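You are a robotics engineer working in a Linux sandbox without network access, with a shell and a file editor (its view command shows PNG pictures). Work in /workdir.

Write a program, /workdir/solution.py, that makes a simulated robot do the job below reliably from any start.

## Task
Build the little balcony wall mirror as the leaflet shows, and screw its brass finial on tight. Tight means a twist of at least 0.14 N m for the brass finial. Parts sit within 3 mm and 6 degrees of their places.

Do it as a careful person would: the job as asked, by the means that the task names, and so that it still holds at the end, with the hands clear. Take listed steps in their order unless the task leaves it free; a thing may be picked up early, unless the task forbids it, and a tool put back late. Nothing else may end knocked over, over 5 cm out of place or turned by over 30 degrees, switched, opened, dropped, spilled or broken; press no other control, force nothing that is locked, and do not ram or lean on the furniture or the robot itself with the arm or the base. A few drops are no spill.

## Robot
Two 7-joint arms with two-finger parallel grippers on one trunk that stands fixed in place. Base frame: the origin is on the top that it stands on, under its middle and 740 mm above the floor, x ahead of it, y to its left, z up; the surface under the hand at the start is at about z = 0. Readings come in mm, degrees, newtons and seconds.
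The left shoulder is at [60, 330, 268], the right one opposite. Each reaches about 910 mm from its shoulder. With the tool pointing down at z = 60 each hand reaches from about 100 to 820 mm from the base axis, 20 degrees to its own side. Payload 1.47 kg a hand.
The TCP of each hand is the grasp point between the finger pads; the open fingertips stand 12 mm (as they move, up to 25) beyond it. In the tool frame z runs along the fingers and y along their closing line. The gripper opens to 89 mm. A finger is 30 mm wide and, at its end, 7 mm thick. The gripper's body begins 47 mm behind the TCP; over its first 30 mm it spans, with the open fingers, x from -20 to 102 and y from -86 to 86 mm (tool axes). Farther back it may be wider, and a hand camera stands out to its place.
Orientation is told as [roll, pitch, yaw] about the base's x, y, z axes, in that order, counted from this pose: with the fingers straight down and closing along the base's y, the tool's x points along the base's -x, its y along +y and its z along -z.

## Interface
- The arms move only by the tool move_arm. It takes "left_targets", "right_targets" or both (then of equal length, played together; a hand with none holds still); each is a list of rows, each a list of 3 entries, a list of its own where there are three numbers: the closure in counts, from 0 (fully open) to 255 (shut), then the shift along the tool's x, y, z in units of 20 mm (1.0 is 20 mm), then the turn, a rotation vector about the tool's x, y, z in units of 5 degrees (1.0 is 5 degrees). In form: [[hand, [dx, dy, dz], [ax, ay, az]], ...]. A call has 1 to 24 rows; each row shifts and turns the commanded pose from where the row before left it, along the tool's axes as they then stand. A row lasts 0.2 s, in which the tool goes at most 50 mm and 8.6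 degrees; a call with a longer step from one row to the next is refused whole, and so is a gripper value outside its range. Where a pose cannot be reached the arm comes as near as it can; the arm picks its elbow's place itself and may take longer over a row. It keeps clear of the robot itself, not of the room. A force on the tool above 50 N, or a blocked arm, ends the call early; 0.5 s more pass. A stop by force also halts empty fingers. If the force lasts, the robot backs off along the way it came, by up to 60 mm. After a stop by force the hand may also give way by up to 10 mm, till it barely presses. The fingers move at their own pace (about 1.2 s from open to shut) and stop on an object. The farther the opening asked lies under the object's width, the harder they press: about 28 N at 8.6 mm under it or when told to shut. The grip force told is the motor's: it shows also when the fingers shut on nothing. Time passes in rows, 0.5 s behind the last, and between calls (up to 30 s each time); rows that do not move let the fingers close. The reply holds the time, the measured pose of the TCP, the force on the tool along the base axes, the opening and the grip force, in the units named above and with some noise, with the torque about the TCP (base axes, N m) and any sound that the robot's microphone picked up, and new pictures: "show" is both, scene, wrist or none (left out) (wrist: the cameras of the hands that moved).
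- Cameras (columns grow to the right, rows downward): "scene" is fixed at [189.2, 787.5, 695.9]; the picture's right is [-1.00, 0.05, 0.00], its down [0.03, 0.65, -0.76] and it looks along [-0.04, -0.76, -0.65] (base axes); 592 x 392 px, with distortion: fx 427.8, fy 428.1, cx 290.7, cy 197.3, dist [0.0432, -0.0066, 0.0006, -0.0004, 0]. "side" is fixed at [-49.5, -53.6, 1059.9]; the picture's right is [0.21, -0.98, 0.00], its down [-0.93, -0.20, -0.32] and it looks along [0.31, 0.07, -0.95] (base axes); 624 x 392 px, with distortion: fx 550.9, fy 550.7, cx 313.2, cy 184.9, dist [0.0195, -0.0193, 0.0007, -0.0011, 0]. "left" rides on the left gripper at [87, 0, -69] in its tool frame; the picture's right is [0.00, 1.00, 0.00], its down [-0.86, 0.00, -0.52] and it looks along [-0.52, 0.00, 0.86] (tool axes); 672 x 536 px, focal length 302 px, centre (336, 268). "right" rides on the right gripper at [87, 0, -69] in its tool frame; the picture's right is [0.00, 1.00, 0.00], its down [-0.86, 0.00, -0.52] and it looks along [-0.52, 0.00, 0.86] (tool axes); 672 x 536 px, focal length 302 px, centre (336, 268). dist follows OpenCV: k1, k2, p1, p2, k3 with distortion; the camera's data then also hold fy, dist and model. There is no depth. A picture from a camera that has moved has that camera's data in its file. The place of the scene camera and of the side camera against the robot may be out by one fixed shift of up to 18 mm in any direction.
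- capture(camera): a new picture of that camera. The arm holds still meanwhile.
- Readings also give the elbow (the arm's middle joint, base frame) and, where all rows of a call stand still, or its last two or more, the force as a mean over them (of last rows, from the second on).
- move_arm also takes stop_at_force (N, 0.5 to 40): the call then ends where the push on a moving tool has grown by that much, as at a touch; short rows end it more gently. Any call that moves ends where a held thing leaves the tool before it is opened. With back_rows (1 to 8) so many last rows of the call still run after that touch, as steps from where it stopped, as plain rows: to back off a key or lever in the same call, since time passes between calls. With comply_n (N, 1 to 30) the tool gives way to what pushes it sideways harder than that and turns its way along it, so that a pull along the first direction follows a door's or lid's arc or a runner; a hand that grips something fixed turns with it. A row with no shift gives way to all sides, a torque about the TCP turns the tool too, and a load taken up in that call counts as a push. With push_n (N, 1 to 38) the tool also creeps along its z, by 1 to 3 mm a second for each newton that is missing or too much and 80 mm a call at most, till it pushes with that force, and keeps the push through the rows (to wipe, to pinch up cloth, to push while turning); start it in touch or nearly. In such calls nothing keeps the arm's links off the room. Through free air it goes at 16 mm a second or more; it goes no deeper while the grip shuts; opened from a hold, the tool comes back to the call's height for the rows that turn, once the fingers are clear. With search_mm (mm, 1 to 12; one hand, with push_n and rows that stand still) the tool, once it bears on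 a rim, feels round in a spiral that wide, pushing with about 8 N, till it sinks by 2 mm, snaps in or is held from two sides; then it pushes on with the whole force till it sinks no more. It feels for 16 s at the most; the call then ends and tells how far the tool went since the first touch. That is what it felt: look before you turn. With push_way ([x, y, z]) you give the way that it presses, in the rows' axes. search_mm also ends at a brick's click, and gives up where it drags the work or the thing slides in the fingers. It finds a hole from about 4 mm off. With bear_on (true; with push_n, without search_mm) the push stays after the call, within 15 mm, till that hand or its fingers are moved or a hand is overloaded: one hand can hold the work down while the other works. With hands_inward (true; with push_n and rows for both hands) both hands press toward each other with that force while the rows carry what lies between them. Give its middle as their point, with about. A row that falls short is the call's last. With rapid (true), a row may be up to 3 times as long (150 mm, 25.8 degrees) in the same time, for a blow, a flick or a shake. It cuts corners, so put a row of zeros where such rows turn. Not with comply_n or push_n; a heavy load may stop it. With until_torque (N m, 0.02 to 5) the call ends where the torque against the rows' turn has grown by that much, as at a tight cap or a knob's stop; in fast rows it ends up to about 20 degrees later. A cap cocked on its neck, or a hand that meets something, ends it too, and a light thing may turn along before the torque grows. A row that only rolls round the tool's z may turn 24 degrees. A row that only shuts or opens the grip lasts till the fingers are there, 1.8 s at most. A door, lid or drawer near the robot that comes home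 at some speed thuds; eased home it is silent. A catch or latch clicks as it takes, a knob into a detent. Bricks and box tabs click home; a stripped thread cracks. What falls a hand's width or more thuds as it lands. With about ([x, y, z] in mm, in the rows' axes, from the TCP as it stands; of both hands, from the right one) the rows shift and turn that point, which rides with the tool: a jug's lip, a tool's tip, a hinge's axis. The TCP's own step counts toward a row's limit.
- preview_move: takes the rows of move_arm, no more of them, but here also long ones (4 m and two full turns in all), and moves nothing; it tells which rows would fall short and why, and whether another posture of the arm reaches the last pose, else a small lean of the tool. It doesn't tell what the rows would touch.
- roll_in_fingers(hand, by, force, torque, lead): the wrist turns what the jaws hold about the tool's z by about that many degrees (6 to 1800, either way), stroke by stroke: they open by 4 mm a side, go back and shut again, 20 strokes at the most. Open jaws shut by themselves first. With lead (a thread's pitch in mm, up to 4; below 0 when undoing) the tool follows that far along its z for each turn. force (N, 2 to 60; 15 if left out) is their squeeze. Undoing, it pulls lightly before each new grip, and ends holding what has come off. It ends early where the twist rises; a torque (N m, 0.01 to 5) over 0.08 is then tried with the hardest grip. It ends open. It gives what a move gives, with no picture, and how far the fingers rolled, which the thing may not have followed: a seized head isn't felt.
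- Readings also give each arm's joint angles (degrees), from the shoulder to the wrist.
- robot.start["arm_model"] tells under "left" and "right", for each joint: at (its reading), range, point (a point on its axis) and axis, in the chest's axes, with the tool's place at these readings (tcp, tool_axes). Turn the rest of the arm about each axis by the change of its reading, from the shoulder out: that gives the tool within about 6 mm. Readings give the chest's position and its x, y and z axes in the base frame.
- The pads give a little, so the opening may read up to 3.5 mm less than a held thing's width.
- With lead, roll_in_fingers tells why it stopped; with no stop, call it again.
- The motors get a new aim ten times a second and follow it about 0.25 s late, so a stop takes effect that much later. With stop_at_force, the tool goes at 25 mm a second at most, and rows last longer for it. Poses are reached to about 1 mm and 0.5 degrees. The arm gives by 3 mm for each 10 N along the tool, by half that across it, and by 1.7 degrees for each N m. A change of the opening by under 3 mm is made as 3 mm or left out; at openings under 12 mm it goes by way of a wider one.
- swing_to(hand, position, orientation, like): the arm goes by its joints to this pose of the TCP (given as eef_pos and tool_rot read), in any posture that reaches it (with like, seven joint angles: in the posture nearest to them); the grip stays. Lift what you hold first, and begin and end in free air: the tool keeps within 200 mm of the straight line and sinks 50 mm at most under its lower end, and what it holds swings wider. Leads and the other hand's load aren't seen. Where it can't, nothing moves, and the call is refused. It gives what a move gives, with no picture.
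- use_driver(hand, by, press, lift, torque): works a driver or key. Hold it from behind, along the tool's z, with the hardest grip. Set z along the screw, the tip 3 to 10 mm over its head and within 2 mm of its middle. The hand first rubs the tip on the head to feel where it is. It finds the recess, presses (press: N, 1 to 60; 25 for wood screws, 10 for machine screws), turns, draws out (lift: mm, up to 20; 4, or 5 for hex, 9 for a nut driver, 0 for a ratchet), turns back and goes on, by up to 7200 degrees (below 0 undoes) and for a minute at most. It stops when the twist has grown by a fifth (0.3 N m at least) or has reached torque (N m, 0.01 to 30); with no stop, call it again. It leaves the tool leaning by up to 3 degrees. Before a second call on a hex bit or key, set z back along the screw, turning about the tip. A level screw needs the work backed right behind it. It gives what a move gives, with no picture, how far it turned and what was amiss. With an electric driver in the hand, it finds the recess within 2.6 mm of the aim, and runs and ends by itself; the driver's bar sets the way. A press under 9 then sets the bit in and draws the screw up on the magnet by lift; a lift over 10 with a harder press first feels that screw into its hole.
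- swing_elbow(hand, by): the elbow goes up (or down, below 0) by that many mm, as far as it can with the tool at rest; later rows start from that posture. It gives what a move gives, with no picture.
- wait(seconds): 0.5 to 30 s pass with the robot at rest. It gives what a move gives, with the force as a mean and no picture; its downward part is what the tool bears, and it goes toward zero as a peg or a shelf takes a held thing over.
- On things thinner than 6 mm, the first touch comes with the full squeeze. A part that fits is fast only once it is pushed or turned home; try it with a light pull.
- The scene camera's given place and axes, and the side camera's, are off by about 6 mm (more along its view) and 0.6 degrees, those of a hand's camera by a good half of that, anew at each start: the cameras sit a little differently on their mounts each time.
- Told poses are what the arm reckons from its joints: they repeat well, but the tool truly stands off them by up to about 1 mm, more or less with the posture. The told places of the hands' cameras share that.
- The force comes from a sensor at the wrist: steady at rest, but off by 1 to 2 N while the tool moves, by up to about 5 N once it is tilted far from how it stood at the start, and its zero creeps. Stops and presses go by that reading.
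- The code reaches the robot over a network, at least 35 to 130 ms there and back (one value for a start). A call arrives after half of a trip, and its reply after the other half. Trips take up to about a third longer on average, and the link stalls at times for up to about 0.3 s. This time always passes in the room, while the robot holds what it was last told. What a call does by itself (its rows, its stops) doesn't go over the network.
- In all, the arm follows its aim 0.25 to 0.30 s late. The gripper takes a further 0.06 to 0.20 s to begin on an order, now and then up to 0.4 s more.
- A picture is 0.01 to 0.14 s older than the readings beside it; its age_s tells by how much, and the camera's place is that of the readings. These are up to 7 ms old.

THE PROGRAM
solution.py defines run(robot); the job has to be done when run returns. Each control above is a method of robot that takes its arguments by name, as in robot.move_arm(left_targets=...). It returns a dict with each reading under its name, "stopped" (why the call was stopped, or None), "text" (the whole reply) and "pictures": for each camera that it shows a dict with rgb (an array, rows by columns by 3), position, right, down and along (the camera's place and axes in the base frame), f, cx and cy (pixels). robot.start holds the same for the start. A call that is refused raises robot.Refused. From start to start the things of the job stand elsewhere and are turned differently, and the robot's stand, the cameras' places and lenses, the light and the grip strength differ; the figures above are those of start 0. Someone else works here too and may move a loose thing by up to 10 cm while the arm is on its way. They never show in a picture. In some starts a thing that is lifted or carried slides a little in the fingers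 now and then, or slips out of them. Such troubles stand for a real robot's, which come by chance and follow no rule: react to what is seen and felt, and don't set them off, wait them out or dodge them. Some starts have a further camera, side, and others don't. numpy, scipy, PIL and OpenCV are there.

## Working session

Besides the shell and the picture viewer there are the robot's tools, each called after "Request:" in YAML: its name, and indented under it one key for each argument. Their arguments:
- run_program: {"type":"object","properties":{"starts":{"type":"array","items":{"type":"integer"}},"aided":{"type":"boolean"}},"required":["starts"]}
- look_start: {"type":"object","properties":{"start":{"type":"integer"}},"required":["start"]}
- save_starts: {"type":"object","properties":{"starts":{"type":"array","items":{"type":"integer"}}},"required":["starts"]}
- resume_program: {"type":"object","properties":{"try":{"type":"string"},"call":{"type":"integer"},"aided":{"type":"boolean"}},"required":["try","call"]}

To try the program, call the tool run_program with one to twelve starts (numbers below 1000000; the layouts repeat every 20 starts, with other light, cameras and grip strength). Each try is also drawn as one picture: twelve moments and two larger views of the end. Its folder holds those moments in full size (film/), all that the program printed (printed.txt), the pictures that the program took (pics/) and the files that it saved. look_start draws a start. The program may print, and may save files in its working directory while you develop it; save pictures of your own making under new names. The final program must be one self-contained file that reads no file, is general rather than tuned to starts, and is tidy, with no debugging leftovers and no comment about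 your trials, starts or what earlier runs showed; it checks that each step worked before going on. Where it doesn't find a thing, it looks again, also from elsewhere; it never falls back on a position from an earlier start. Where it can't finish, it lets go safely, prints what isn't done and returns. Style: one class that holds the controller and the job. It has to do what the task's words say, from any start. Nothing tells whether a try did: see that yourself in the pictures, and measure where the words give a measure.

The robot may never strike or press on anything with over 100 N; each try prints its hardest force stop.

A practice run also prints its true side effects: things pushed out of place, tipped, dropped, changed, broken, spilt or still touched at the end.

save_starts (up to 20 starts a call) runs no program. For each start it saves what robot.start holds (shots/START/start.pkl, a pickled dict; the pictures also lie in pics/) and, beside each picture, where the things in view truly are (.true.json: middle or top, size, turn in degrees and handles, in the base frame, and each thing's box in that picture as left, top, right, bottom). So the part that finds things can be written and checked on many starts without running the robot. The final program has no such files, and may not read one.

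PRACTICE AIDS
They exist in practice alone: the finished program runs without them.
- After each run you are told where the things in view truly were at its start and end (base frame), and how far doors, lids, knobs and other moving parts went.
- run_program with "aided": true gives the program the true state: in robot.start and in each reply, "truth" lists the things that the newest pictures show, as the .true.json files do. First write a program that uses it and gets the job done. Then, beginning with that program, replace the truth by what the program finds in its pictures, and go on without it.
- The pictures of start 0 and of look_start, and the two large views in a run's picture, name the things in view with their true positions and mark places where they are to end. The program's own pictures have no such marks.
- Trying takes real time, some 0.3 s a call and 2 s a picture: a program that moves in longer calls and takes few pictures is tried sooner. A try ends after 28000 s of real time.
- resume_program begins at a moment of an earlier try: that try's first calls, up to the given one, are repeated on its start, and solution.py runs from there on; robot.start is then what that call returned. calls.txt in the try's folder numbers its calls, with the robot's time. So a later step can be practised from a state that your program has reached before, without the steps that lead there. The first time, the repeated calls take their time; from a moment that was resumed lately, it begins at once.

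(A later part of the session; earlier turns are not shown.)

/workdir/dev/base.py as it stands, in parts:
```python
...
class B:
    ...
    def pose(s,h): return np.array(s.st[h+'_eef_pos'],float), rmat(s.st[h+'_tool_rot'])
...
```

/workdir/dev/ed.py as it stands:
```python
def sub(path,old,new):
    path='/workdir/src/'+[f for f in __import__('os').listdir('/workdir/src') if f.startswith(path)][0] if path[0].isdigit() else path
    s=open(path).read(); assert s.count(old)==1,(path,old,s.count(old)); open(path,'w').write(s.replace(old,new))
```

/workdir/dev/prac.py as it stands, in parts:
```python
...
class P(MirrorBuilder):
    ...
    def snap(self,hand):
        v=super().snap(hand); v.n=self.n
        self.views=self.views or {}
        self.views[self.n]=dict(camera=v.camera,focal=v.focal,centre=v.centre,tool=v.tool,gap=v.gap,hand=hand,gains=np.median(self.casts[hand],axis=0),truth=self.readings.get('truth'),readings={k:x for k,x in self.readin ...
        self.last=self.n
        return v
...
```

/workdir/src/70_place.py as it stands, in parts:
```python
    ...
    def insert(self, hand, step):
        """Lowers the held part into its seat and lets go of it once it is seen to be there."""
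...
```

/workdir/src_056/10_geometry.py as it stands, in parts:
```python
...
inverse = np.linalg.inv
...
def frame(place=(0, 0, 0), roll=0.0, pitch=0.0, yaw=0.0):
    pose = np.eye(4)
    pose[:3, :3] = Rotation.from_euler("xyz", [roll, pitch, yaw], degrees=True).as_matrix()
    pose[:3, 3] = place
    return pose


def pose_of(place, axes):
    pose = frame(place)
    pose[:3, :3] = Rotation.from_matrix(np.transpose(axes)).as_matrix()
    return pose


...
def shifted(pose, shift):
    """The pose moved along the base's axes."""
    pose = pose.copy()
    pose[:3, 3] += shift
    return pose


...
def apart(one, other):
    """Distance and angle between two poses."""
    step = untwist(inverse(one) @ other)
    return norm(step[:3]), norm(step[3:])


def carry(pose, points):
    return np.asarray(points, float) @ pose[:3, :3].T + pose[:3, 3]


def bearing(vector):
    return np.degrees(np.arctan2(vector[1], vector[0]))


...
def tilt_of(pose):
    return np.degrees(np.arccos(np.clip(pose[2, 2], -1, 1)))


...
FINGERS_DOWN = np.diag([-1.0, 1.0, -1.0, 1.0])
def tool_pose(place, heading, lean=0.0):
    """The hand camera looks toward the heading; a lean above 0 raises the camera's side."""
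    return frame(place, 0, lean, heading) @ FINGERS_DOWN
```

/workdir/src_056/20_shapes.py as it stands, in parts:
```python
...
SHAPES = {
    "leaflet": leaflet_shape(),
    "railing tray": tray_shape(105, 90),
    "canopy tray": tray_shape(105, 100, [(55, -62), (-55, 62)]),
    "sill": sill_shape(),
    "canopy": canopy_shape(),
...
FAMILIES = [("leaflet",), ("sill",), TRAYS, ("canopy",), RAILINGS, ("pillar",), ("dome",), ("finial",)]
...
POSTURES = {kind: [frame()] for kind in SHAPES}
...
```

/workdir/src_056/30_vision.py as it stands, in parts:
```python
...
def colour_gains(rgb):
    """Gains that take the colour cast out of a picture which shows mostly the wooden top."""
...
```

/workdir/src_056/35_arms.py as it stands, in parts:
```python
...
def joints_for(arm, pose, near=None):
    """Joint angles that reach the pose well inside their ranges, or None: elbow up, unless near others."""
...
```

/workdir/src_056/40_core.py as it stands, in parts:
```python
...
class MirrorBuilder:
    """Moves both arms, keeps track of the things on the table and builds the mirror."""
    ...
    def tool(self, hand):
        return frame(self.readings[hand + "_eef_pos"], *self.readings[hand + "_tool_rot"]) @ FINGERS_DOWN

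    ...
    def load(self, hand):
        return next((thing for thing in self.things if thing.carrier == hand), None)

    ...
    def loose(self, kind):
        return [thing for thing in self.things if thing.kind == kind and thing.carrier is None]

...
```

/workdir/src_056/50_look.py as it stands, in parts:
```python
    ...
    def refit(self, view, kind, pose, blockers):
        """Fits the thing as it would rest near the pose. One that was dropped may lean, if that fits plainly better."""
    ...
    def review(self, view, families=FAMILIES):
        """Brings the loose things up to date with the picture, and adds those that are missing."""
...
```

```bash
cd /workdir && cat > dev/t90.py <<'E'
exec(open('/workdir/dev/lib2.py').read())
import json
def view(run,name):
    f='/workdir/runs/%s/pics/%s'%(run,name); j=json.load(open(f+'.json')); rgb=cv2.imread(f+'.png')[...,::-1]
    cam=pose_of(j['position'],[j[k] for k in('right','down','along')])
    mount=pose_of((87,0,-69),[(0,1,0),(-0.857,0,-0.515),(-0.515,0,0.857)])
    return Record(image=cv2.GaussianBlur(np.float32(rgb*colour_gains(rgb)),(0,0),0.6),rgb=rgb,camera=cam,focal=j['f'],centre=np.array([j['cx'],j['cy']]),hand='left',tool=cam@inverse(mount),gap=36.)
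if __name__=='__main__':
  b=MirrorBuilder(Record(start=pickle.load(open('/workdir/shots/0/start.pkl','rb'))))
  ims=[]
  for n in (444,447,465,468,487,504,522,540,557,575):
    v=view('056_start110','%d_left'%n); best=[]
    for p in POSTURES['finial']:
        rs=[b.refit(v,'finial',shifted(frame(yaw=y)@p,(*((171,-197)-carry(frame(yaw=y)@p,SHAPES['finial'].middle)[:2]),0)) ,[]) for y in range(0,360,15)]
        r=max(rs,key=lambda r:r.hits); best.append('m%.2f %s y%.0f'%(r.match,carry(r.pose,SHAPES['finial'].middle).round(),bearing(r.pose[:3,2])))
    print(n,'tool',v.tool[:3,3].round(),'hd %.0f tilt %.0f'%(bearing(v.tool[:3,1])-90,tilt_of(v.tool@FINGERS_DOWN)),'|',' | '.join(best))
E
python3 dev/t90.py; python3 - <<'E'
import glob,json,cv2,numpy as np
ims=[]
for n in (423,444,447,465,468,487):
    f=glob.glob('/workdir/runs/056_start110/pics/%d_*.png'%n)[0]
    im=cv2.imread(f); cv2.putText(im,f.split('/')[-1],(5,25),0,0.9,(0,0,255),2); ims.append(cv2.resize(im,None,fx=0.75,fy=0.75,interpolation=cv2.INTER_AREA))
cv2.imwrite('/workdir/pics/m110.png',np.vstack([np.hstack(ims[i:i+3]) for i in range(0,6,3)]))
E
```

```text
444 tool [ 170. -193.  142.] hd -110 tilt 15 | m0.33 [ 168. -195.   16.] y34 | m0.30 [ 168. -193.   10.] y47 | m0.42 [ 168. -194.    8.] y-97
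447 tool [ 169. -194.   60.] hd -111 tilt 15 | m0.00 [ 171. -197.   16.] y0 | m0.00 [ 171. -197.   10.] y0 | m0.00 [ 171. -197.    8.] y0
465 tool [ 147. -127.  143.] hd 68 tilt 22 | m0.00 [ 171. -197.   16.] y0 | m0.00 [ 171. -197.   10.] y0 | m0.00 [ 171. -197.    8.] y0
468 tool [ 152. -124.   65.] hd 73 tilt 22 | m0.00 [ 171. -197.   16.] y0 | m0.00 [ 171. -197.   10.] y0 | m0.00 [ 171. -197.    8.] y0
487 tool [ 153. -115.  139.] hd -106 tilt 0 | m0.00 [ 171. -197.   16.] y0 | m0.00 [ 171. -197.   10.] y0 | m0.00 [ 171. -197.    8.] y0
504 tool [ 149. -129.  143.] hd 75 tilt 22 | m0.00 [ 171. -197.   16.] y0 | m0.00 [ 171. -197.   10.] y0 | m0.00 [ 171. -197.    8.] y0
522 tool [ 153. -116.  138.] hd -105 tilt 0 | m0.00 [ 171. -197.   16.] y0 | m0.00 [ 171. -197.   10.] y0 | m0.00 [ 171. -197.    8.] y0
540 tool [ 150. -128.  143.] hd 74 tilt 22 | m0.00 [ 171. -197.   16.] y0 | m0.00 [ 171. -197.   10.] y0 | m0.00 [ 171. -197.    8.] y0
557 tool [ 152. -115.  139.] hd -105 tilt 0 | m0.00 [ 171. -197.   16.] y0 | m0.00 [ 171. -197.   10.] y0 | m0.00 [ 171. -197.    8.] y0
575 tool [ 149. -129.  143.] hd 76 tilt 22 | m0.00 [ 171. -197.   16.] y0 | m0.00 [ 171. -197.   10.] y0 | m0.00 [ 171. -197.    8.] y0
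```

View /workdir/pics/m110.png

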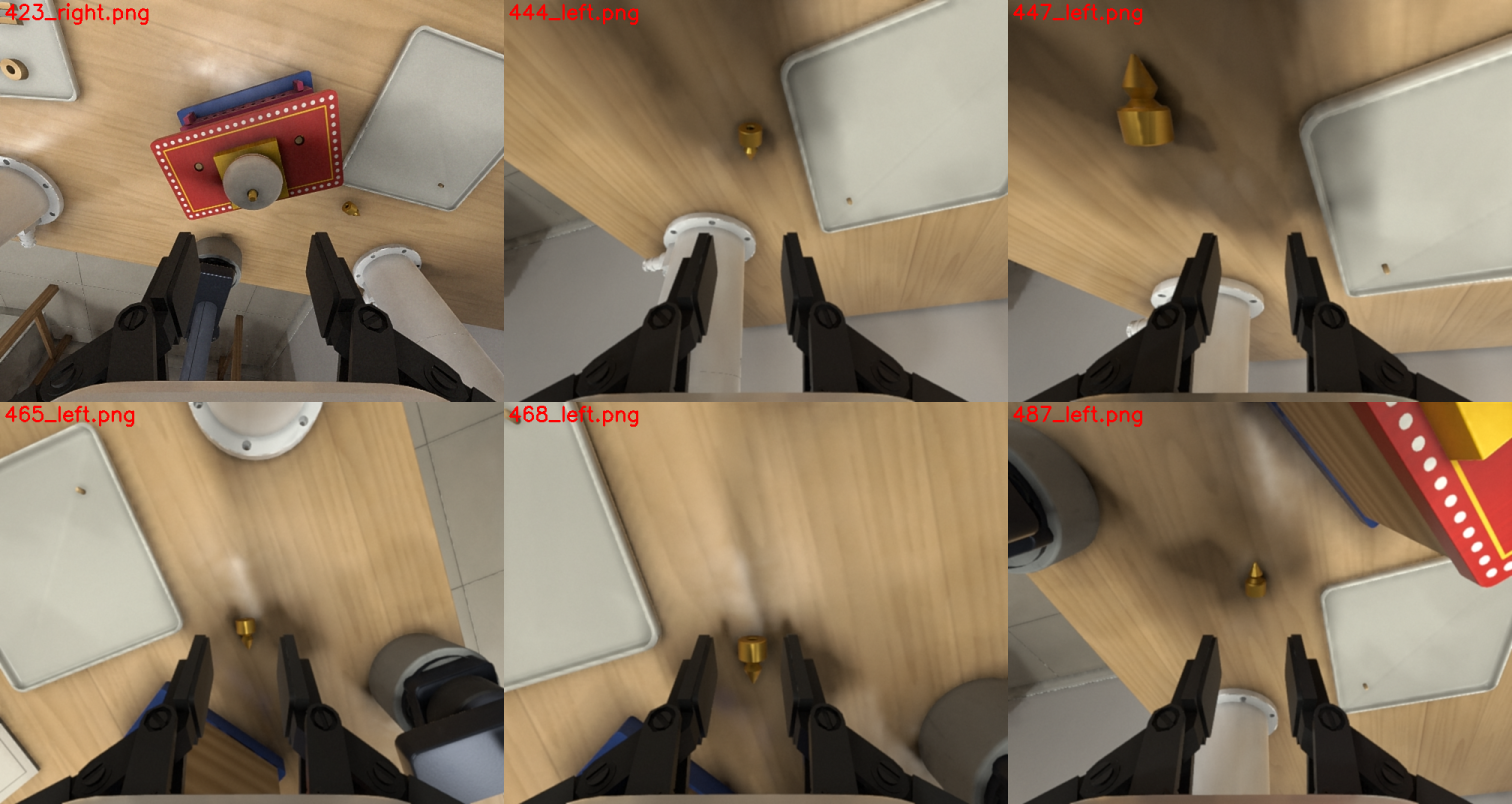

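```bash
cd /workdir && cat > dev/t91.py <<'E'
__name__='x'
exec(open('/workdir/dev/t90.py').read())
b=MirrorBuilder(Record(start=pickle.load(open('/workdir/shots/0/start.pkl','rb'))))
b.readings['right_eef_pos']=[400,-560,480]; b.readings['right_joint angles']=joints_for(b.arms['right'],tool_pose((400,-560,480),180))
for n in (447,465,468,487,504,522,540,557,575,592,610,629,646):
    v=view('056_start110','%d_left'%n); best=[]
    for p in POSTURES['finial'][1:]:
        rs=[b.refit(v,'finial',shifted(frame(yaw=y)@p,(*((152,-115)-carry(frame(yaw=y)@p,SHAPES['finial'].middle)[:2]),0)) ,[]) for y in range(60,91,5)]
        r=max(rs,key=lambda r:r.hits); best.append('m%.2f %s y%.0f'%(r.match,carry(r.pose,SHAPES['finial'].middle).round(),bearing(r.pose[:3,2])))
    b.review(v,[f for f in FAMILIES if 'finial' in f]); t=b.loose('finial')
    print(n,'tool tilt %.0f'%tilt_of(v.tool@FINGERS_DOWN),'|',' | '.join(best),'|| review',[('%.2f tilt %.0f'%(x.trust,tilt_of(x.pose)),carry(x.pose,SHAPES['finial'].middle).round()) for x in t])
E
python3 dev/t91.py; python3 - <<'E'
import glob,json
for s in (109,111,108,101):
    fs=sorted(f for f in glob.glob('/workdir/runs/056_start%d/pics/*.png'%s) if not f.split('/')[-1].startswith('000'))
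    print(s,' '.join('%s:%d,%d,%d'%(f.split('/')[-1][:5],*json.load(open(f[:-4]+'.json'))['position']) for f in fs))
E
```

```text
447 tool tilt 15 | m0.66 [ 148. -117.   11.] y59 | m0.95 [ 147. -118.    9.] y68 || review [('0.95 tilt 112', array([ 147., -118.,    9.]))]
465 tool tilt 22 | m0.74 [ 157. -116.   10.] y74 | m0.52 [ 156. -121.    8.] y76 || review [('0.73 tilt 90', array([ 157., -116.,   10.]))]
468 tool tilt 22 | m0.75 [ 157. -114.   10.] y75 | m0.48 [ 155. -117.    9.] y83 || review [('0.74 tilt 90', array([ 157., -114.,   10.]))]
487 tool tilt 0 | m0.89 [ 147. -118.   10.] y74 | m0.80 [ 146. -120.    8.] y75 || review [('0.81 tilt 112', array([ 146., -120.,    8.]))]
504 tool tilt 22 | m0.77 [ 157. -115.   10.] y75 | m0.63 [ 158. -115.    8.] y72 || review [('0.67 tilt 0', array([ 155., -124.,   16.]))]
522 tool tilt 0 | m0.89 [ 147. -118.   10.] y74 | m0.73 [ 147. -120.    8.] y76 || review [('0.89 tilt 90', array([ 147., -118.,   10.]))]
540 tool tilt 22 | m0.82 [ 157. -115.   10.] y75 | m0.47 [ 155. -121.    8.] y78 || review [('0.82 tilt 90', array([ 157., -115.,   10.]))]
557 tool tilt 0 | m0.87 [ 147. -118.   10.] y75 | m0.80 [ 147. -120.    8.] y76 || review [('0.78 tilt 112', array([ 147., -120.,    8.]))]
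575 tool tilt 22 | m0.77 [ 157. -115.   10.] y75 | m0.67 [ 156. -116.    8.] y80 || review [('0.69 tilt 0', array([ 155., -124.,   16.]))]
592 tool tilt 0 | m0.87 [ 147. -118.   10.] y74 | m0.79 [ 147. -120.    8.] y74 || review [('0.51 tilt 0', array([ 155., -126.,   16.]))]
610 tool tilt 22 | m0.74 [ 157. -116.   10.] y76 | m0.42 [ 155. -121.    8.] y81 || review [('0.75 tilt 90', array([ 157., -115.,   10.]))]
629 tool tilt 0 | m0.87 [ 147. -118.   10.] y74 | m0.79 [ 147. -120.    8.] y74 || review [('0.79 tilt 112', array([ 147., -120.,    8.]))]
646 tool tilt 22 | m0.79 [ 157. -116.   10.] y75 | m0.63 [ 158. -114.    8.] y75 || review [('0.78 tilt 90', array([ 157., -115.,   10.]))]
109 007_r:172,-220,469 011_r:432,-200,453 015_r:223,-265,400 021_r:268,-4,377 024_r:403,-3,387 028_r:250,5,355 031_r:172,132,387 035_r:236,5,376 042_l:432,198,454 045_l:261,22,380 049_l:402,25,390 052_l:250,15,359 055_l:173,-112,390 059_l:236,13,380 069_l:281,501,201 072_l:282,500,128 081_l:281,500,150 097_l:267,581,208 101_l:268,581,135 110_l:268,581,158 119_l:221,-132,183 122_l:218,-133,121 131_l:219,-133,106 136_l:219,-134,191 142_l:505,122,172 157_l:429,147,206 161_l:429,148,110 169_l:429,148,157 176_l:172,218,470 181_l:565,155,171 196_l:437,59,206 199_l:438,61,110 207_l:438,61,157 215_l:288,92,399 227_r:510,0,487 239_r:455,-496,193 246_r:444,-490,218 249_r:444,-491,144 257_r:444,-490,167 264_r:346,-91,196 268_r:344,-87,134 276_r:343,-87,118 280_r:343,-87,204 293_l:330,561,208 296_l:332,561,135 304_l:332,559,158 311_l:135,-58,211 314_l:132,-59,143 333_l:130,-60,98 337_l:130,-60,183 348_l:314,429,299 351_l:314,429,229 358_l:313,429,248 366_l:186,-103,272 369_l:187,-104,208 373_l:186,-104,191 377_l:186,-105,275 388_l:166,398,298 391_l:167,398,231 398_l:167,398,248 405_l:362,-65,270 408_l:362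,-65,208 413_l:361,-66,191 417_l:362,-66,275 428_r:258,-192,216 431_r:259,-191,127 439_r:258,-191,168 445_r:256,0,347 448_r:274,-78,285 463_r:273,-71,227 467_r:273,-71,312 484_l:164,-178,215 487_l:164,-177,132 494_l:164,-176,166 500_l:274,-76,349 504_l:274,-76,286 509_l:274,-75,243 513_l:274,-75,327 530_l:218,-115,187 533_l:217,-115,103 540_l:217,-116,136 541_l:217,-116,136 554_l:341,265,183 568_l:365,187,248 571_l:366,188,167 578_l:365,190,198 579_l:365,190,197 590_l:467,148,182 604_l:455,134,206 607_l:455,135,138 621_l:486,95,206 624_l:487,95,138 632_l:479,91,157 637_l:341,27,342 640_l:341,27,282 671_l:339,27,269 694_l:341,26,270 716_l:341,27,270 739_l:342,26,267 762_l:341,25,269 784_l:341,26,269 807_l:342,27,267 830_l:343,26,267 852_l:343,25,266 875_l:343,27,265 906_l:343,24,346
111 007_r:173,-219,468 011_r:433,-199,453 015_r:225,-264,399 021_r:276,40,381 024_r:413,45,394 028_r:268,45,361 031_r:185,174,394 034_r:252,58,381 043_l:432,200,454 046_l:272,67,386 050_l:412,84,396 053_l:262,61,365 056_l:197,-71,398 060_l:247,58,385 069_l:310,487,207 073_l:311,486,136 081_l:312,487,158 089_l:287,204,182 093_l:288,205,121 102_l:287,205,105 106_l:287,205,190 116_l:293,404,190 119_l:294,405,119 127_l:295,405,140 135_l:158,175,165 144_r:349,-76,393 154_r:350,-78,392 158_l:436,200,400 170_l:405,438,159 177_l:389,468,219 180_l:389,468,144 188_l:389,467,169 196_l:169,143,197 199_l:168,143,134 208_l:168,142,120 212_l:167,143,205 223_l:363,439,208 226_l:363,439,136 234_l:363,441,158 239_l:379,138,213 242_l:378,138,152 252_l:379,137,105 256_l:378,139,190 266_l:293,437,299 269_l:293,437,231 276_l:293,436,250 281_l:323,175,272 285_l:324,174,207 289_l:324,173,190 293_l:324,174,275 301_l:296,331,299 304_l:295,331,230 312_l:295,331,249 317_l:153,117,271 321_l:153,116,208 325_l:153,117,190 329_l:153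,118,274 342_r:271,-203,217 345_r:272,-202,126 352_r:271,-202,168 357_r:267,65,347 360_r:241,139,286 376_r:241,139,220 380_r:241,138,305 397_l:75,-154,206 400_l:73,-150,127 407_l:75,-150,155 412_l:284,142,341 416_l:284,142,279 421_l:286,142,235 425_l:285,142,320 442_r:158,-103,184 445_r:157,-102,102 452_r:156,-102,135 453_r:156,-102,135 464_r:380,-557,160 478_r:374,-557,206 481_r:373,-557,124 489_r:375,-557,156 490_r:375,-557,156 500_r:397,-440,220 508_r:373,-376,205 511_r:372,-375,137 519_r:373,-376,155 524_r:204,113,340 527_r:206,115,280 558_r:203,111,266 581_r:206,111,269 604_r:206,111,269 627_r:206,112,268 650_r:206,112,268 673_r:207,114,266 695_r:206,113,265 718_r:206,111,266 741_r:208,113,264 763_r:207,111,265 786_r:209,111,347
108 005_r:172,-219,469 009_r:432,-199,453 014_r:224,-264,399 020_r:229,13,379 023_r:364,32,389 026_r:216,22,357 030_r:126,143,389 033_r:202,29,376 041_l:432,199,454 045_l:224,44,379 048_l:365,38,390 051_l:213,38,359 055_l:129,-84,391 058_l:200,38,379 067_l:214,111,224 071_l:215,111,148 079_l:214,111,174 080_l:214,111,174 092_l:338,191,194 102_l:215,450,182 105_l:214,447,111 116_l:524,298,219 120_l:523,295,144 128_l:521,296,169 136_l:121,119,196 139_l:122,121,136 148_l:121,121,119 152_l:121,121,204 163_l:213,458,190 167_l:215,458,119 176_l:214,472,162 179_l:213,473,91 187_l:214,473,114 188_l:214,473,114 201_l:433,380,138 210_l:321,575,218 213_l:322,574,146 221_l:320,574,169 230_l:263,-44,197 233_l:263,-44,136 245_l:261,-42,121 249_l:260,-42,206 260_l:275,142,209 263_l:274,146,136 270_l:274,145,159 278_l:150,-84,211 281_l:150,-85,152 303_l:150,-88,110 317_l:149,-85,104 321_l:149,-83,191 331_l:144,139,284 334_l:145,139,217 341_l:144,139,234 346_l:155,167,253 349_l:157,165,193 354_l:157,165,178 358_l:157,165,263 366_l:275,289,254 369_l:275,288,181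 376_l:276,288,204 384_l:89,-70,225 387_l:86,-73,161 407_l:86,-72,150 417_l:86,-71,141 423_l:86,-72,221 426_l:85,-73,161 430_l:85,-72,140 434_l:84,-72,224 446_r:219,-249,217 449_r:219,-249,125 456_r:218,-250,167 461_r:210,36,347 464_r:133,55,287 470_r:134,53,220 474_r:133,52,305 492_l:119,-183,210 495_l:119,-183,131 502_l:118,-181,161 507_l:129,31,339 510_l:129,29,278 530_l:128,28,269 542_l:129,29,235 546_l:129,30,320 553_r:250,-214,178 561_r:41,-104,159 564_r:42,-105,75 571_r:42,-108,108 572_r:42,-108,108 586_r:261,-528,181 594_r:336,-616,206 597_r:336,-616,124 605_r:337,-615,157 606_r:337,-615,157 616_r:355,-499,219 624_r:409,-579,205 627_r:408,-579,137 635_r:409,-578,155 642_r:131,57,343 645_r:133,54,279 676_r:132,53,267 699_r:134,49,268 721_r:135,49,268 744_r:133,49,268 767_r:135,50,266 789_r:136,50,267 812_r:136,46,266 835_r:136,48,265 857_r:136,47,264 880_r:138,48,264 911_r:140,45,345
101 006_r:172,-219,469 010_r:432,-200,453 014_r:224,-265,399 018_r:253,118,380 021_r:387,142,392 025_r:241,119,361 046_r:173,-219,469 049_r:432,-199,454 054_r:224,-264,400 058_r:252,119,379 061_r:387,141,392 065_r:242,119,361 068_r:235,125,381 076_l:432,199,454 079_l:250,149,383 083_l:383,182,396 086_l:242,141,363 089_l:196,-1,396 093_l:229,130,383 103_l:310,586,209 106_l:309,585,135 115_l:309,586,158 123_l:279,-9,181 126_l:283,-12,114 136_l:283,-13,99 140_l:284,-13,183 151_l:310,503,191 155_l:310,504,119 163_l:308,505,141 170_l:391,60,166 174_l:393,62,105 183_l:392,62,89 187_l:392,62,175 196_l:369,551,208 199_l:369,553,135 207_l:369,554,159 212_l:375,184,211 216_l:375,185,149 226_l:377,187,99 230_l:377,188,184 240_l:174,354,299 243_l:175,354,230 250_l:176,354,249 258_l:237,4,269 261_l:237,2,208 266_l:238,3,190 270_l:238,3,275 279_l:180,424,300 283_l:180,421,230 290_l:181,423,250 298_l:376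,117,271 301_l:378,116,208 305_l:377,115,190 309_l:377,115,275 320_r:269,-150,218 323_r:269,-149,126 330_r:269,-149,167 337_r:277,98,349 340_r:298,72,296 346_r:298,73,232 350_r:298,72,316 353_r:172,-219,469 369_l:154,-87,216 372_l:155,-87,132 380_r:172,-219,469 396_l:362,-182,209 399_l:359,-184,132 406_l:360,-185,161 411_l:304,66,341 415_l:302,66,279 420_l:302,65,234 424_l:302,66,319 430_r:306,-170,177 446_r:160,-94,185 449_r:163,-94,103 456_r:161,-95,135 457_r:161,-95,135 468_r:423,-516,159 483_r:426,-514,205 486_r:429,-514,124 493_r:427,-514,156 494_r:427,-514,156 505_r:379,-404,218 513_r:297,-457,206 516_r:295,-454,136 523_r:295,-450,155 530_r:169,97,341 534_r:170,97,279 565_r:169,95,267 588_r:169,94,266 611_r:171,97,269 633_r:171,95,268 656_r:172,96,266 679_r:171,96,264 702_r:170,97,265 725_r:173,98,266 747_r:173,98,264 770_r:173,98,262 800_r:174,98,346
```

```bash
cd /workdir && python3 - <<'E'
import glob,json,cv2,numpy as np
ims=[]
for n in (81,142,157,161,169,181,199,207,215):
    f=glob.glob('/workdir/runs/056_start109/pics/%03d_*.png'%n)[0]
    im=cv2.imread(f); cv2.putText(im,f.split('/')[-1],(5,25),0,0.9,(0,0,255),2); ims.append(cv2.resize(im,None,fx=0.7,fy=0.7,interpolation=cv2.INTER_AREA))
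cv2.imwrite('/workdir/pics/m109.png',np.vstack([np.hstack(ims[i:i+3]) for i in range(0,9,3)]))
E
sed -n '74,90p;150,172p' runs/056_start109/calls.txt | tr '\n' ';'
```

```text
74 100.3 s move_arm;75 100.6 s preview_move;76 100.7 s preview_move;77 100.8 s preview_move;78 100.9 s preview_move;79 102.4 s move_arm;80 102.5 s preview_move;81 105.0 s swing_to;82 105.1 s capture;83 110.0 s preview_move;84 111.3 s move_arm;85 111.4 s capture;86 120.2 s preview_move;87 121.0 s move_arm;88 123.5 s move_arm;89 125.0 s move_arm;90 126.4 s move_arm;150 189.7 s swing_to;151 189.8 s capture;152 197.4 s preview_move;153 197.6 s preview_move;154 201.7 s swing_to;155 201.8 s capture;156 206.9 s preview_move;157 207.0 s preview_move;158 207.1 s preview_move;159 207.2 s preview_move;160 208.0 s preview_move;161 210.7 s swing_to;162 210.8 s preview_move;163 210.9 s preview_move;164 211.0 s preview_move;165 211.1 s preview_move;166 213.6 s move_arm;167 213.8 s preview_move;168 215.9 s swing_to;169 216.0 s capture;170 217.8 s preview_move;171 219.3 s move_arm;172 219.4 s capture;
```

View /workdir/pics/m109.png

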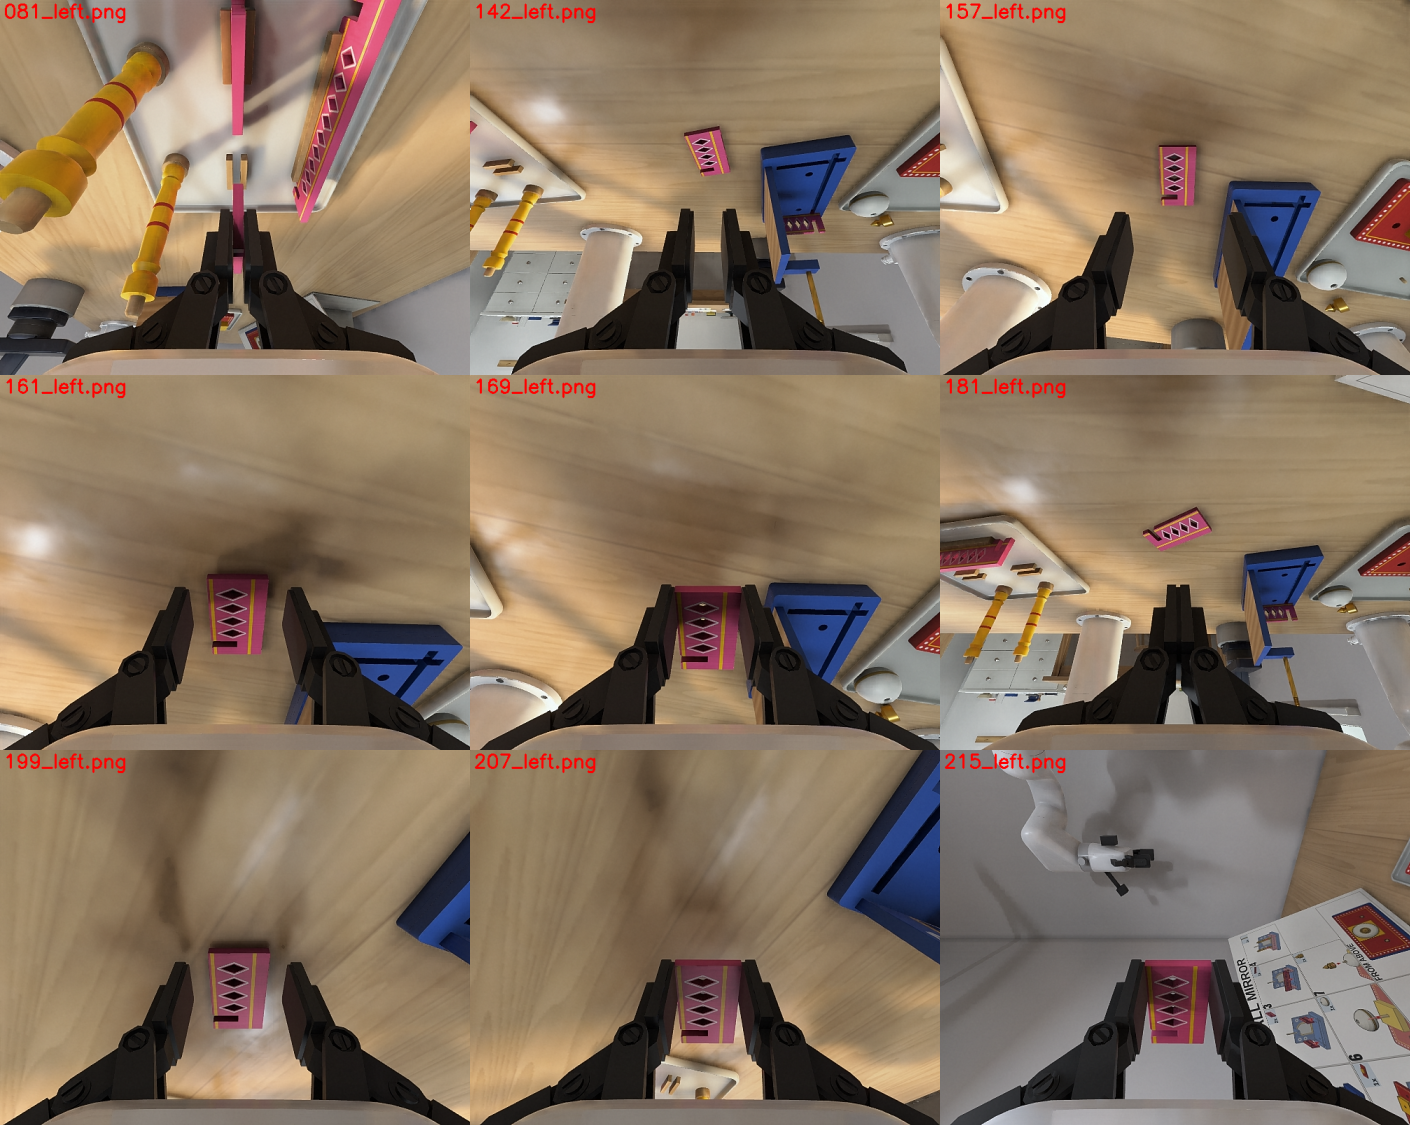

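```bash
cd /workdir && python3 - <<'E'
import sys; sys.path.insert(0,'dev')
from ed import sub
sub('65','''        """Looks once more; gives the thing and the tool's pose for it, or None if the plan no longer holds."""
        view = self.snap(hand)
''','''        """Looks once more; gives the thing and the tool's pose for it, or None if the plan no longer holds.

        The finial's two ways of lying look alike, so a plan for the one holds for the other.
        """
        view = self.snap(hand)
''')
sub('65','''            if max(apart(tool, plan.tool)) > 10:
                continue
''','''            if max(apart(tool, plan.tool)) > (25 if kind == "finial" else 10):
                continue
''')
E
cat mk.sh; cat dev/run_d.py; sed -n '120,200p' dev/prac.py
```

```text
#!/bin/sh
cd /workdir && cat src/*.py dev/prac.py dev/$1.py > solution.py && python3 -c "exec(open('solution.py').read().replace(\"open('log.txt','w')\",'None'))" && wc -l solution.py
MODES={(412, 210, 298): (0, [0, 1]), (429, 174, 274): (4, [2]), (409, 217, 310): (5, [0, 0]), (117, 726, 270): (2, [0, 0, 1]), (376, 271, 326): (7, [0, 1, 1]), (440, 472, 335): (13, [3, 4])}

class Enough(Exception): pass
class D(P):
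    lining=False
    def line_up(self,hand,step):
        self.lining=True
        try: return super().line_up(hand,step)
        finally: self.lining=False
    def travel(self,hand,aim,offset=(0,0,0)):
        if self.readings['time']>self.limit: raise Enough()
        super().travel(hand,aim,offset)
        t=self.load(hand)
        if self.lining and t and self.steps_done in self.drops:
            self.drops.remove(self.steps_done)
            d=np.r_[self.rng.uniform(-45,45,2),self.rng.uniform(0,30)]
            goal=shifted(self.tool(hand),d)
            if self.only_drag or self.steps_done>2:
                goal=shifted(goal,UP*25)
                if self.free(hand,line(self.tool(hand),goal)[1:],3) and self.follows(hand,[goal]): self.move(hand,goal)
            log('FORCED DROP',t.kind,'#%d'%self.n,(inverse(self.sill.pose)@self.place_of(t))[:3,3].round())
            self.set_gap(hand,t.width+14); self.set_gap(hand,0); self.call('wait',seconds=1.0)
            raise self.dead_end(hand,'is stopped on its way') if 0 else RuntimeError('forced')
    def drag_out(self,r):
        log('DRAG #%d'%self.n,brief(r.pose)); super().drag_out(r); log('DRAGGED #%d'%self.n)
    def plans(self,hand,step,thing,dearest=None):
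        if self.only_drag and thing.kind in RAILINGS and tilt_of(thing.pose)>45 and carry(thing.pose,SHAPES[thing.kind].middle)[2]>10: return iter(())
        return super().plans(hand,step,thing,dearest)
    def fasten(self,*a): raise Enough()
def run(robot):
    b=D(robot); key=min(MODES,key=lambda k:norm(np.subtract(k,robot.start['left_eef_pos']))); s,b.drops=MODES[key]; b.drops=list(b.drops); last=max(1,*b.drops)
    b.rng=np.random.default_rng(s); b.limit=560; b.only_drag=s in (2,7)
    try:
        for h in ('right','left'): b.persist(b.survey,h,tries=3)
        for st in STEPS[:last+1]:
            if not b.persist(b.add,st,tries=9): break
    except Enough: pass
    except Exception: log(traceback.format_exc()); print('CRASH',traceback.format_exc()[-300:])
    print('steps done',b.steps_done,'of',last+1,'drops left',b.drops)
    b.save()
```

```bash
cd /workdir && sed -i "s/log('DRAGGED #%d'%self.n)/log('DRAGGED #%d'%self.n); self.limit=self.readings['time']+110/; s/b.limit=560/b.limit=400/" dev/run_d.py && ./mk.sh run_d
```

```text
2209 solution.py
```

Request:
run_program:
  starts: [5,2,4]
  aided: true

```text
start 5: the program ran to its end; ended at 439 s after 257 calls; force stops 0; side effects: jh side2 is still touched; picture: runs/057_start5/film.png
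truly, at the start (base frame, mm): mirror wall sill middle [267.0, 106.0, 88.0], turned -175.0 degrees; short railing middle [270.0, 367.0, 24.0], turned -85.0 degrees; short railing middle [278.0, 271.0, 24.0], turned -85.0 degrees; long railing middle [334.0, 324.0, 24.0], turned -85.0 degrees; turned pillar middle [218.0, 355.0, 66.0], turned -85.0 degrees; turned pillar middle [224.0, 275.0, 66.0], turned -85.0 degrees; red canopy middle [349.0, -250.0, 16.0], turned -90.0 degrees; white dome middle [117.0, -194.0, 14.0], turned -102.0 degrees; brass finial middle [248.0, -305.0, 21.0], turned -90.0 degrees; railing tray middle [279.0, 320.0, 8.0], turned -85.0 degrees; balcony mirror leaflet middle [592.0, -225.0, 133.0], turned -96.0 degrees; canopy tray middle [310.0, -250.0, 7.0], turned -90.0 degrees
truly, at the end (base frame, mm): mirror wall sill middle [267.0, 106.0, 88.0], turned -175.0 degrees; short railing middle [308.0, 139.0, 21.0], turned -74.0 degrees; short railing middle [281.0, -60.0, 79.0], turned -180.0 degrees; long railing middle [334.0, 324.0, 24.0], turned -85.0 degrees; turned pillar middle [218.0, 355.0, 66.0], turned -85.0 degrees; turned pillar middle [224.0, 275.0, 66.0], turned -85.0 degrees; red canopy middle [349.0, -250.0, 16.0], turned -90.0 degrees; white dome middle [117.0, -194.0, 14.0], turned -102.0 degrees; brass finial middle [248.0, -305.0, 21.0], turned -90.0 degrees; canopy tray middle [310.0, -250.0, 7.0], turned -90.0 degrees; balcony mirror leaflet middle [592.0, -225.0, 133.0], turned -96.0 degrees; railing tray middle [279.0, 320.0, 8.0], turned -85.0 degrees
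Setback: forced.
Setback: the short railing is not in its seat.
Setback: the left hand finds no way to the seat of the short railing.
Setback: the left hand finds no way to the seat of the short railing.
Setback: forced.
Setback: the short railing is not in its seat.
steps done 0 of 2 drops left []

start 2: the program ran to its end; ended at 386 s after 264 calls; force stops 0; side effects: none; picture: runs/057_start2/film.png
truly, at the start (base frame, mm): mirror wall sill middle [255.0, 89.0, 88.0], turned 79.0 degrees; short railing middle [250.0, 412.0, 24.0], turned -101.0 degrees; short railing middle [232.0, 318.0, 24.0], turned -101.0 degrees; long railing middle [300.0, 353.0, 24.0], turned -101.0 degrees; turned pillar middle [197.0, 414.0, 66.0], turned -101.0 degrees; turned pillar middle [182.0, 335.0, 66.0], turned -101.0 degrees; red canopy middle [304.0, -222.0, 16.0], turned -91.0 degrees; white dome middle [39.0, -208.0, 14.0], turned 51.0 degrees; brass finial middle [122.0, -160.0, 10.0], turned -119.0 degrees; balcony mirror leaflet middle [493.0, -254.0, 133.0], turned -94.0 degrees
truly, at the end (base frame, mm): mirror wall sill middle [255.0, 88.0, 88.0], turned 79.0 degrees; short railing middle [247.0, 22.0, 30.0], turned 169.0 degrees; short railing middle [349.0, 37.0, 3.0], turned 149.0 degrees; long railing middle [300.0, 354.0, 24.0], turned -101.0 degrees; turned pillar middle [197.0, 414.0, 66.0], turned -101.0 degrees; turned pillar middle [182.0, 335.0, 66.0], turned -101.0 degrees; red canopy middle [304.0, -222.0, 16.0], turned -91.0 degrees; white dome middle [39.0, -208.0, 14.0], turned 51.0 degrees; brass finial middle [122.0, -160.0, 10.0], turned -119.0 degrees; canopy tray middle [265.0, -221.0, 7.0], turned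 -91.0 degrees; balcony mirror leaflet middle [493.0, -254.0, 133.0], turned -94.0 degrees; railing tray middle [246.0, 364.0, 8.0], turned -101.0 degrees
Setback: forced.
Setback: the short railing is not in its seat.
Setback: forced.
Setback: the short railing is not in its seat.
Setback: there is no way to take the short railing as it lies.
Setback: there is no way to take the short railing as it lies.
steps done 1 of 2 drops left [1]

start 4: the program ran to its end; ended at 320 s after 270 calls; force stops 0; side effects: none; picture: runs/057_start4/film.png
truly, at the start (base frame, mm): mirror wall sill middle [235.0, 5.0, 88.0], turned -115.0 degrees; short railing middle [310.0, 324.0, 24.0], turned -91.0 degrees; short railing middle [308.0, 228.0, 24.0], turned -91.0 degrees; long railing middle [369.0, 275.0, 24.0], turned -91.0 degrees; turned pillar middle [256.0, 317.0, 66.0], turned -91.0 degrees; turned pillar middle [255.0, 237.0, 66.0], turned -91.0 degrees; red canopy middle [298.0, -227.0, 16.0], turned 7.0 degrees; white dome middle [140.0, -251.0, 14.0], turned -164.0 degrees; brass finial middle [248.0, -305.0, 21.0], turned -90.0 degrees; railing tray middle [314.0, 276.0, 8.0], turned -91.0 degrees; balcony mirror leaflet middle [590.0, -204.0, 133.0], turned -98.0 degrees; canopy tray middle [310.0, -250.0, 7.0], turned -90.0 degrees
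truly, at the end (base frame, mm): mirror wall sill middle [232.0, 5.0, 88.0], turned -115.0 degrees; short railing middle [200.0, -53.0, 30.0], turned -25.0 degrees; short railing middle [256.0, 67.0, 30.0], turned -24.0 degrees; long railing middle [206.0, 17.0, 30.0], turned 65.0 degrees; turned pillar middle [256.0, 317.0, 66.0], turned -91.0 degrees; turned pillar middle [255.0, 237.0, 66.0], turned -91.0 degrees; red canopy middle [298.0, -227.0, 16.0], turned 7.0 degrees; white dome middle [140.0, -251.0, 14.0], turned -164.0 degrees; brass finial middle [248.0, -305.0, 21.0], turned -90.0 degrees; canopy tray middle [310.0, -250.0, 7.0], turned -90.0 degrees; railing tray middle [314.0, 276.0, 8.0], turned -91.0 degrees; balcony mirror leaflet middle [590.0, -204.0, 133.0], turned -98.0 degrees
Setback: forced.
Setback: the long railing is not in its seat.
steps done 3 of 3 drops left []
```

```bash
cd /workdir; for s in 2 5 4; do echo "=== $s"; grep -v "leads_on\|review" runs/057_start$s/log.txt | sed -n '/FORCED/,$p' | cut -c1-230 | head -70; done
```

```text
=== 2
FORCED DROP short railing #74 [-65. -17.  88.]
   #77 t91 wait {'seconds': 1.0} -> [ 400.7 -559.2  480.1] F [ 0.1  0.  -0.1] gap 88.8 | None | head pan, tilt: [3.1, 68.1]
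SETBACK #77 RuntimeError: forced | add add insert line_up line_up travel
==== STEP 0 short railing t95
#79 SEAT short railing None m0.00 s0.90 [0.0, 0.0, 0.0, 0.0, 0.0, 0.0, 0.0]
#82 SEAT short railing None m0.00 s0.81 [0.0, 0.0, 0.0, 0.0, 0.0, 0.0, 0.0]
#85 SEAT short railing None m0.00 s0.90 [0.0, 0.0, 0.0, 0.0, 0.0, 0.0, 0.0]
#89 SEAT short railing None m0.00 s0.81 [0.0, 0.0, 0.0, 0.0, 0.0, 0.0, 0.0]
SETBACK #89 RuntimeError: the short railing is not in its seat | add add check_seat
==== STEP 0 short railing t106
#113 hold short railing m0.96 s1.00 m0.96 s1.00  [-0.3, 0.4, -0.6, 0.4, -0.4, -0.6] gap 6.1
FORCED DROP short railing #119 [-68. -15.  88.]
   #122 t155 wait {'seconds': 1.0} -> [ 400.7 -559.2  480.1] F [ 0.1 -0.2 -0.2] gap 88.8 | None | head pan, tilt: [3.1, 68.1]
SETBACK #122 RuntimeError: forced | add add insert line_up line_up travel
==== STEP 0 short railing t159
#124 SEAT short railing None m0.00 s0.90 [0.0, 0.0, 0.0, 0.0, 0.0, 0.0, 0.0]
#127 SEAT short railing None m0.00 s0.81 [0.0, 0.0, 0.0, 0.0, 0.0, 0.0, 0.0]
#130 SEAT short railing None m0.00 s0.90 [0.0, 0.0, 0.0, 0.0, 0.0, 0.0, 0.0]
#134 SEAT short railing None m0.00 s0.81 [0.0, 0.0, 0.0, 0.0, 0.0, 0.0, 0.0]
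SETBACK #134 RuntimeError: the short railing is not in its seat | add add check_seat
==== STEP 0 short railing t190
DRAG #136 [304.4  16.7  15.6] y149.8 t95.1
PRESS None short 9.6 at [314.4, 32.8, 43.8] F [0.0, 0.0, 0.5] T [0.01, -0.02, 0.0] #143
DRAGGED #147
SETBACK #147 RuntimeError: there is no way to take the short railing as it lies | add add fetch choose
==== STEP 0 short railing t217
DRAG #156 [314.7  17.1  12.9] y147.8 t94.9
PRESS None short 10.1 at [325.4, 32.8, 41.7] F [0.0, 0.0, 0.6] T [0.03, -0.02, 0.0] #165
DRAGGED #169
SETBACK #169 RuntimeError: there is no way to take the short railing as it lies | add add fetch choose
==== STEP 0 short railing t266
#197 hold short railing m0.79 s1.00 m0.81 s1.00  [0.4, -0.2, 0.3, 0.1, 0.1, -0.3] gap 38.0
#197 HANDOVER left
   REFUSED swing_to it found no way there; nothing moved
#203 hold short railing m0.79 s1.00 m0.79 s1.00  [-0.2, -0.1, -0.0, -0.2, -0.2, -0.1] gap 38.0
#213 HANDED right 6
#214 hold short railing m0.93 s1.00 m0.94 s1.00  [-0.1, 0.0, 0.2, -0.0, 0.3, -0.3] gap 6.1
PRESS short railing short 5.1 at [296.4, -49.3, 40.2] F [-0.2, 0.3, -0.1] T [-0.03, -0.03, 0.0] #220
#241 hold short railing m0.81 s1.00 m0.81 s1.00  [-0.1, 0.7, 0.1, 0.3, -0.1, -0.3] gap 6.1
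#248 hold short railing m0.83 s1.00 m0.83 s1.00  [-0.1, -0.1, -0.1, -0.2, 0.4, 0.1] gap 6.1
#248 sill True 0.99 [-0.25, -0.14, -0.5, -0.1, 0.03, 0.04] z-0.56
#251 hold short railing m0.92 s1.00 m0.92 s1.00  [0.1, -0.1, -0.2, -0.1, -0.2, 0.1] gap 6.1
#251 sill True 1.00 [0.22, -0.2, 0.48, 0.1, 0.05, 0.0] z-0.08
PRESS short railing short 0.2 at [258.1, 19.8, 54.4] F [-0.2, 1.5, -0.4] T [0.02, -0.04, 0.03] #255
PRESS short railing short 0.1 at [257.3, 19.5, 51.7] F [-0.4, 0.1, -0.7] T [-0.01, -0.06, 0.0] #257
PRESS short railing short 5.0 at [257.4, 19.4, 49.1] F [-0.3, 0.3, -0.3] T [-0.04, -0.02, 0.01] #258
#259 hold short railing m0.90 s0.90 m0.90 s0.90  [-0.0, 0.0, 0.0, 0.0, -0.1, 0.0] gap 6.1
#263 SEAT short railing True m0.98 s0.90 [-0.0, -0.1, -0.2, -0.3, -0.1, -0.2, 0.3]
STASH 1 call 263
==== STEP 1 short railing t386
=== 5
FORCED DROP short railing #74 [-66. -16.  88.]
   #77 t108 wait {'seconds': 1.0} -> [ 400.8 -558.9  479.8] F [-0.3  0.2  0.5] gap 88.8 | None | 
SETBACK #77 RuntimeError: forced | add add insert line_up line_up travel
==== STEP 0 short railing t112
#79 SEAT short railing None m0.17 s0.90 [-0.9, -1.4, 2.3, 0.9, -0.2, 0.2, 0.1]
#83 SEAT short railing None m0.21 s0.85 [0.2, -0.5, -0.7, 1.1, 0.2, 1.0, -0.1]
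#86 SEAT short railing None m0.16 s0.84 [-0.0, -0.3, 0.1, -0.3, -0.1, -0.4, -0.4]
#90 SEAT short railing None m0.19 s0.79 [-0.5, 1.0, -1.1, -0.5, -0.4, 0.0, 0.2]
SETBACK #90 RuntimeError: the short railing is not in its seat | add add check_seat
==== STEP 0 short railing t130
#116 hold short railing m0.75 s1.00 m0.76 s1.00  [-0.2, 0.1, 0.1, 0.2, 0.1, -0.1] gap 5.9
SETBACK #116 RuntimeError: the left hand finds no way to the seat of the short railing | add add insert line_up line_up
==== STEP 0 short railing t168
#123 SHOW short railing m0.62 s0.71 [-0.0, -0.1, -0.1, -0.1, -0.0, 0.1]
SETBACK #126 RuntimeError: the left hand finds no way to the seat of the short railing | add add insert line_up line_up
==== STEP 0 short railing t183
#131 SHOW short railing m0.65 s0.71 [0.0, 0.0, 0.3, 0.1, 0.1, -0.0]
#135 hold short railing m0.68 s1.00 m0.66 s1.00  [0.1, 0.1, 0.1, -0.0, -0.3, -0.0] gap 5.9
PRESS short railing short 5.2 at [345.1, 545.7, 40.1] F [0.0, 0.2, 0.7] T [-0.09, 0.04, 0.05] #141
#162 hold short railing m0.77 s1.00 m0.76 s1.00  [-0.0, 0.5, -0.2, 0.2, -0.2, 0.1] gap 5.9
FORCED DROP short railing #168 [-66. -16.  88.]
   #171 t248 wait {'seconds': 1.0} -> [ 400.7 -559.8  480.2] F [-0.2  0.4  0.6] gap 88.8 | None | 
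SETBACK #171 RuntimeError: forced | add add insert line_up line_up travel
==== STEP 0 short railing t251
#173 SEAT short railing None m0.13 s0.88 [-0.9, -0.9, 1.2, 0.4, -0.2, 0.4, 0.1]
#177 SEAT short railing None m0.23 s0.85 [0.2, -0.6, -0.9, 1.1, 0.2, 0.9, -0.2]
#180 SEAT short railing None m0.13 s0.84 [-0.1, -0.7, 0.0, -0.3, -0.0, -0.4, -0.3]
#184 SEAT short railing None m0.17 s0.79 [-0.9, 1.6, -0.8, -0.5, -0.3, 0.3, 0.2]
SETBACK #184 RuntimeError: the short railing is not in its seat | add add check_seat
==== STEP 0 short railing t292
#210 hold short railing m0.82 s1.00 m0.82 s1.00  [-0.2, 0.7, -0.0, -0.1, 0.0, 0.5] gap 38.1
#210 HANDOVER left
#216 hold short railing m0.74 s1.00 m0.73 s1.00  [0.0, 0.0, 0.0, -0.0, -0.0, -0.1] gap 38.1
#226 HANDED right 6
#227 hold short railing m0.93 s1.00 m0.94 s1.00  [-0.2, 0.3, 0.0, 0.1, 0.1, -0.2] gap 5.9
PRESS short railing short 4.9 at [306.1, -59.7, 38.4] F [-0.4, 0.2, 1.2] T [-0.03, -0.05, 0.0] #233
#254 hold short railing m0.78 s1.00 m0.79 s1.00  [0.0, 0.0, -0.3, 0.2, 0.1, -0.1] gap 5.9
#255 hold short railing m0.78 s1.00 m0.80 s1.00  [-0.1, -0.0, 0.0, 0.0, -0.1, 0.0] gap 5.9
=== 4
FORCED DROP long railing #204 [ -1. -39. 119.]
   #207 t239 wait {'seconds': 1.0} -> [ 399.8 -559.6  479.5] F [ 0.   0.  -0.1] gap 15.9 | None | head pan, tilt: [-3.2, 64.3]
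SETBACK #207 RuntimeError: forced | add add insert line_up line_up travel
==== STEP 2 long railing t243
#209 SEAT long railing False m0.95 s0.86 [-1.1, -2.2, -1.9, 1.3, -0.6, 0.1, 0.2]
SETBACK #209 RuntimeError: the long railing is not in its seat | add add check_seat
==== STEP 2 long railing t247
#235 hold long railing m0.45 s1.00 m0.69 s1.00  [-0.9, 0.2, -4.5, -0.2, 5.4, -0.6] gap 6.0
#242 hold long railing m0.80 s1.00 m0.80 s1.00  [-0.2, -0.0, -0.1, -0.0, 1.6, 0.1] gap 6.0
#242 sill True 0.84 [1.11, 0.02, -1.12, 0.14, 0.97, -0.14] z-0.28
#245 hold long railing m0.86 s1.00 m0.87 s1.00  [0.0, 0.0, -0.0, -0.0, -0.1, -0.0] gap 6.0
#245 sill True 0.84 [0.08, -0.07, 0.5, 0.22, -0.02, -0.01] z0.22
PRESS long railing short 2.5 at [192.5, -13.9, 54.0] F [0.3, 0.9, 0.1] T [-0.03, 0.01, 0.0] #250
PRESS long railing short 2.5 at [191.6, -13.8, 54.0] F [0.0, 0.5, -0.5] T [0.02, -0.05, -0.01] #253
PRESS long railing short 1.9 at [192.0, -13.2, 53.4] F [0.1, 0.4, -0.5] T [-0.03, 0.0, 0.0] #256
PRESS long railing short 2.1 at [192.1, -13.5, 53.6] F [0.0, 0.8, 0.1] T [-0.07, -0.04, -0.02] #259
PRESS long railing short 0.3 at [192.2, -12.8, 51.8] F [-0.3, 0.4, 0.6] T [0.0, -0.02, 0.06] #262
PRESS long railing short 0.2 at [192.0, -13.2, 49.5] F [0.9, 0.5, -0.5] T [0.0, 0.03, 0.03] #264
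PRESS long railing short 5.0 at [191.9, -13.5, 46.8] F [0.1, 0.5, 0.3] T [-0.02, 0.01, 0.0] #265
#266 hold long railing m0.70 s0.84 m0.70 s0.85  [-0.5, 0.0, 0.2, -0.1, 0.4, -0.1] gap 6.0
#270 SEAT long railing True m1.00 s0.85 [-0.0, 0.0, 0.1, 0.1, 0.3, -0.1, 0.0]
```

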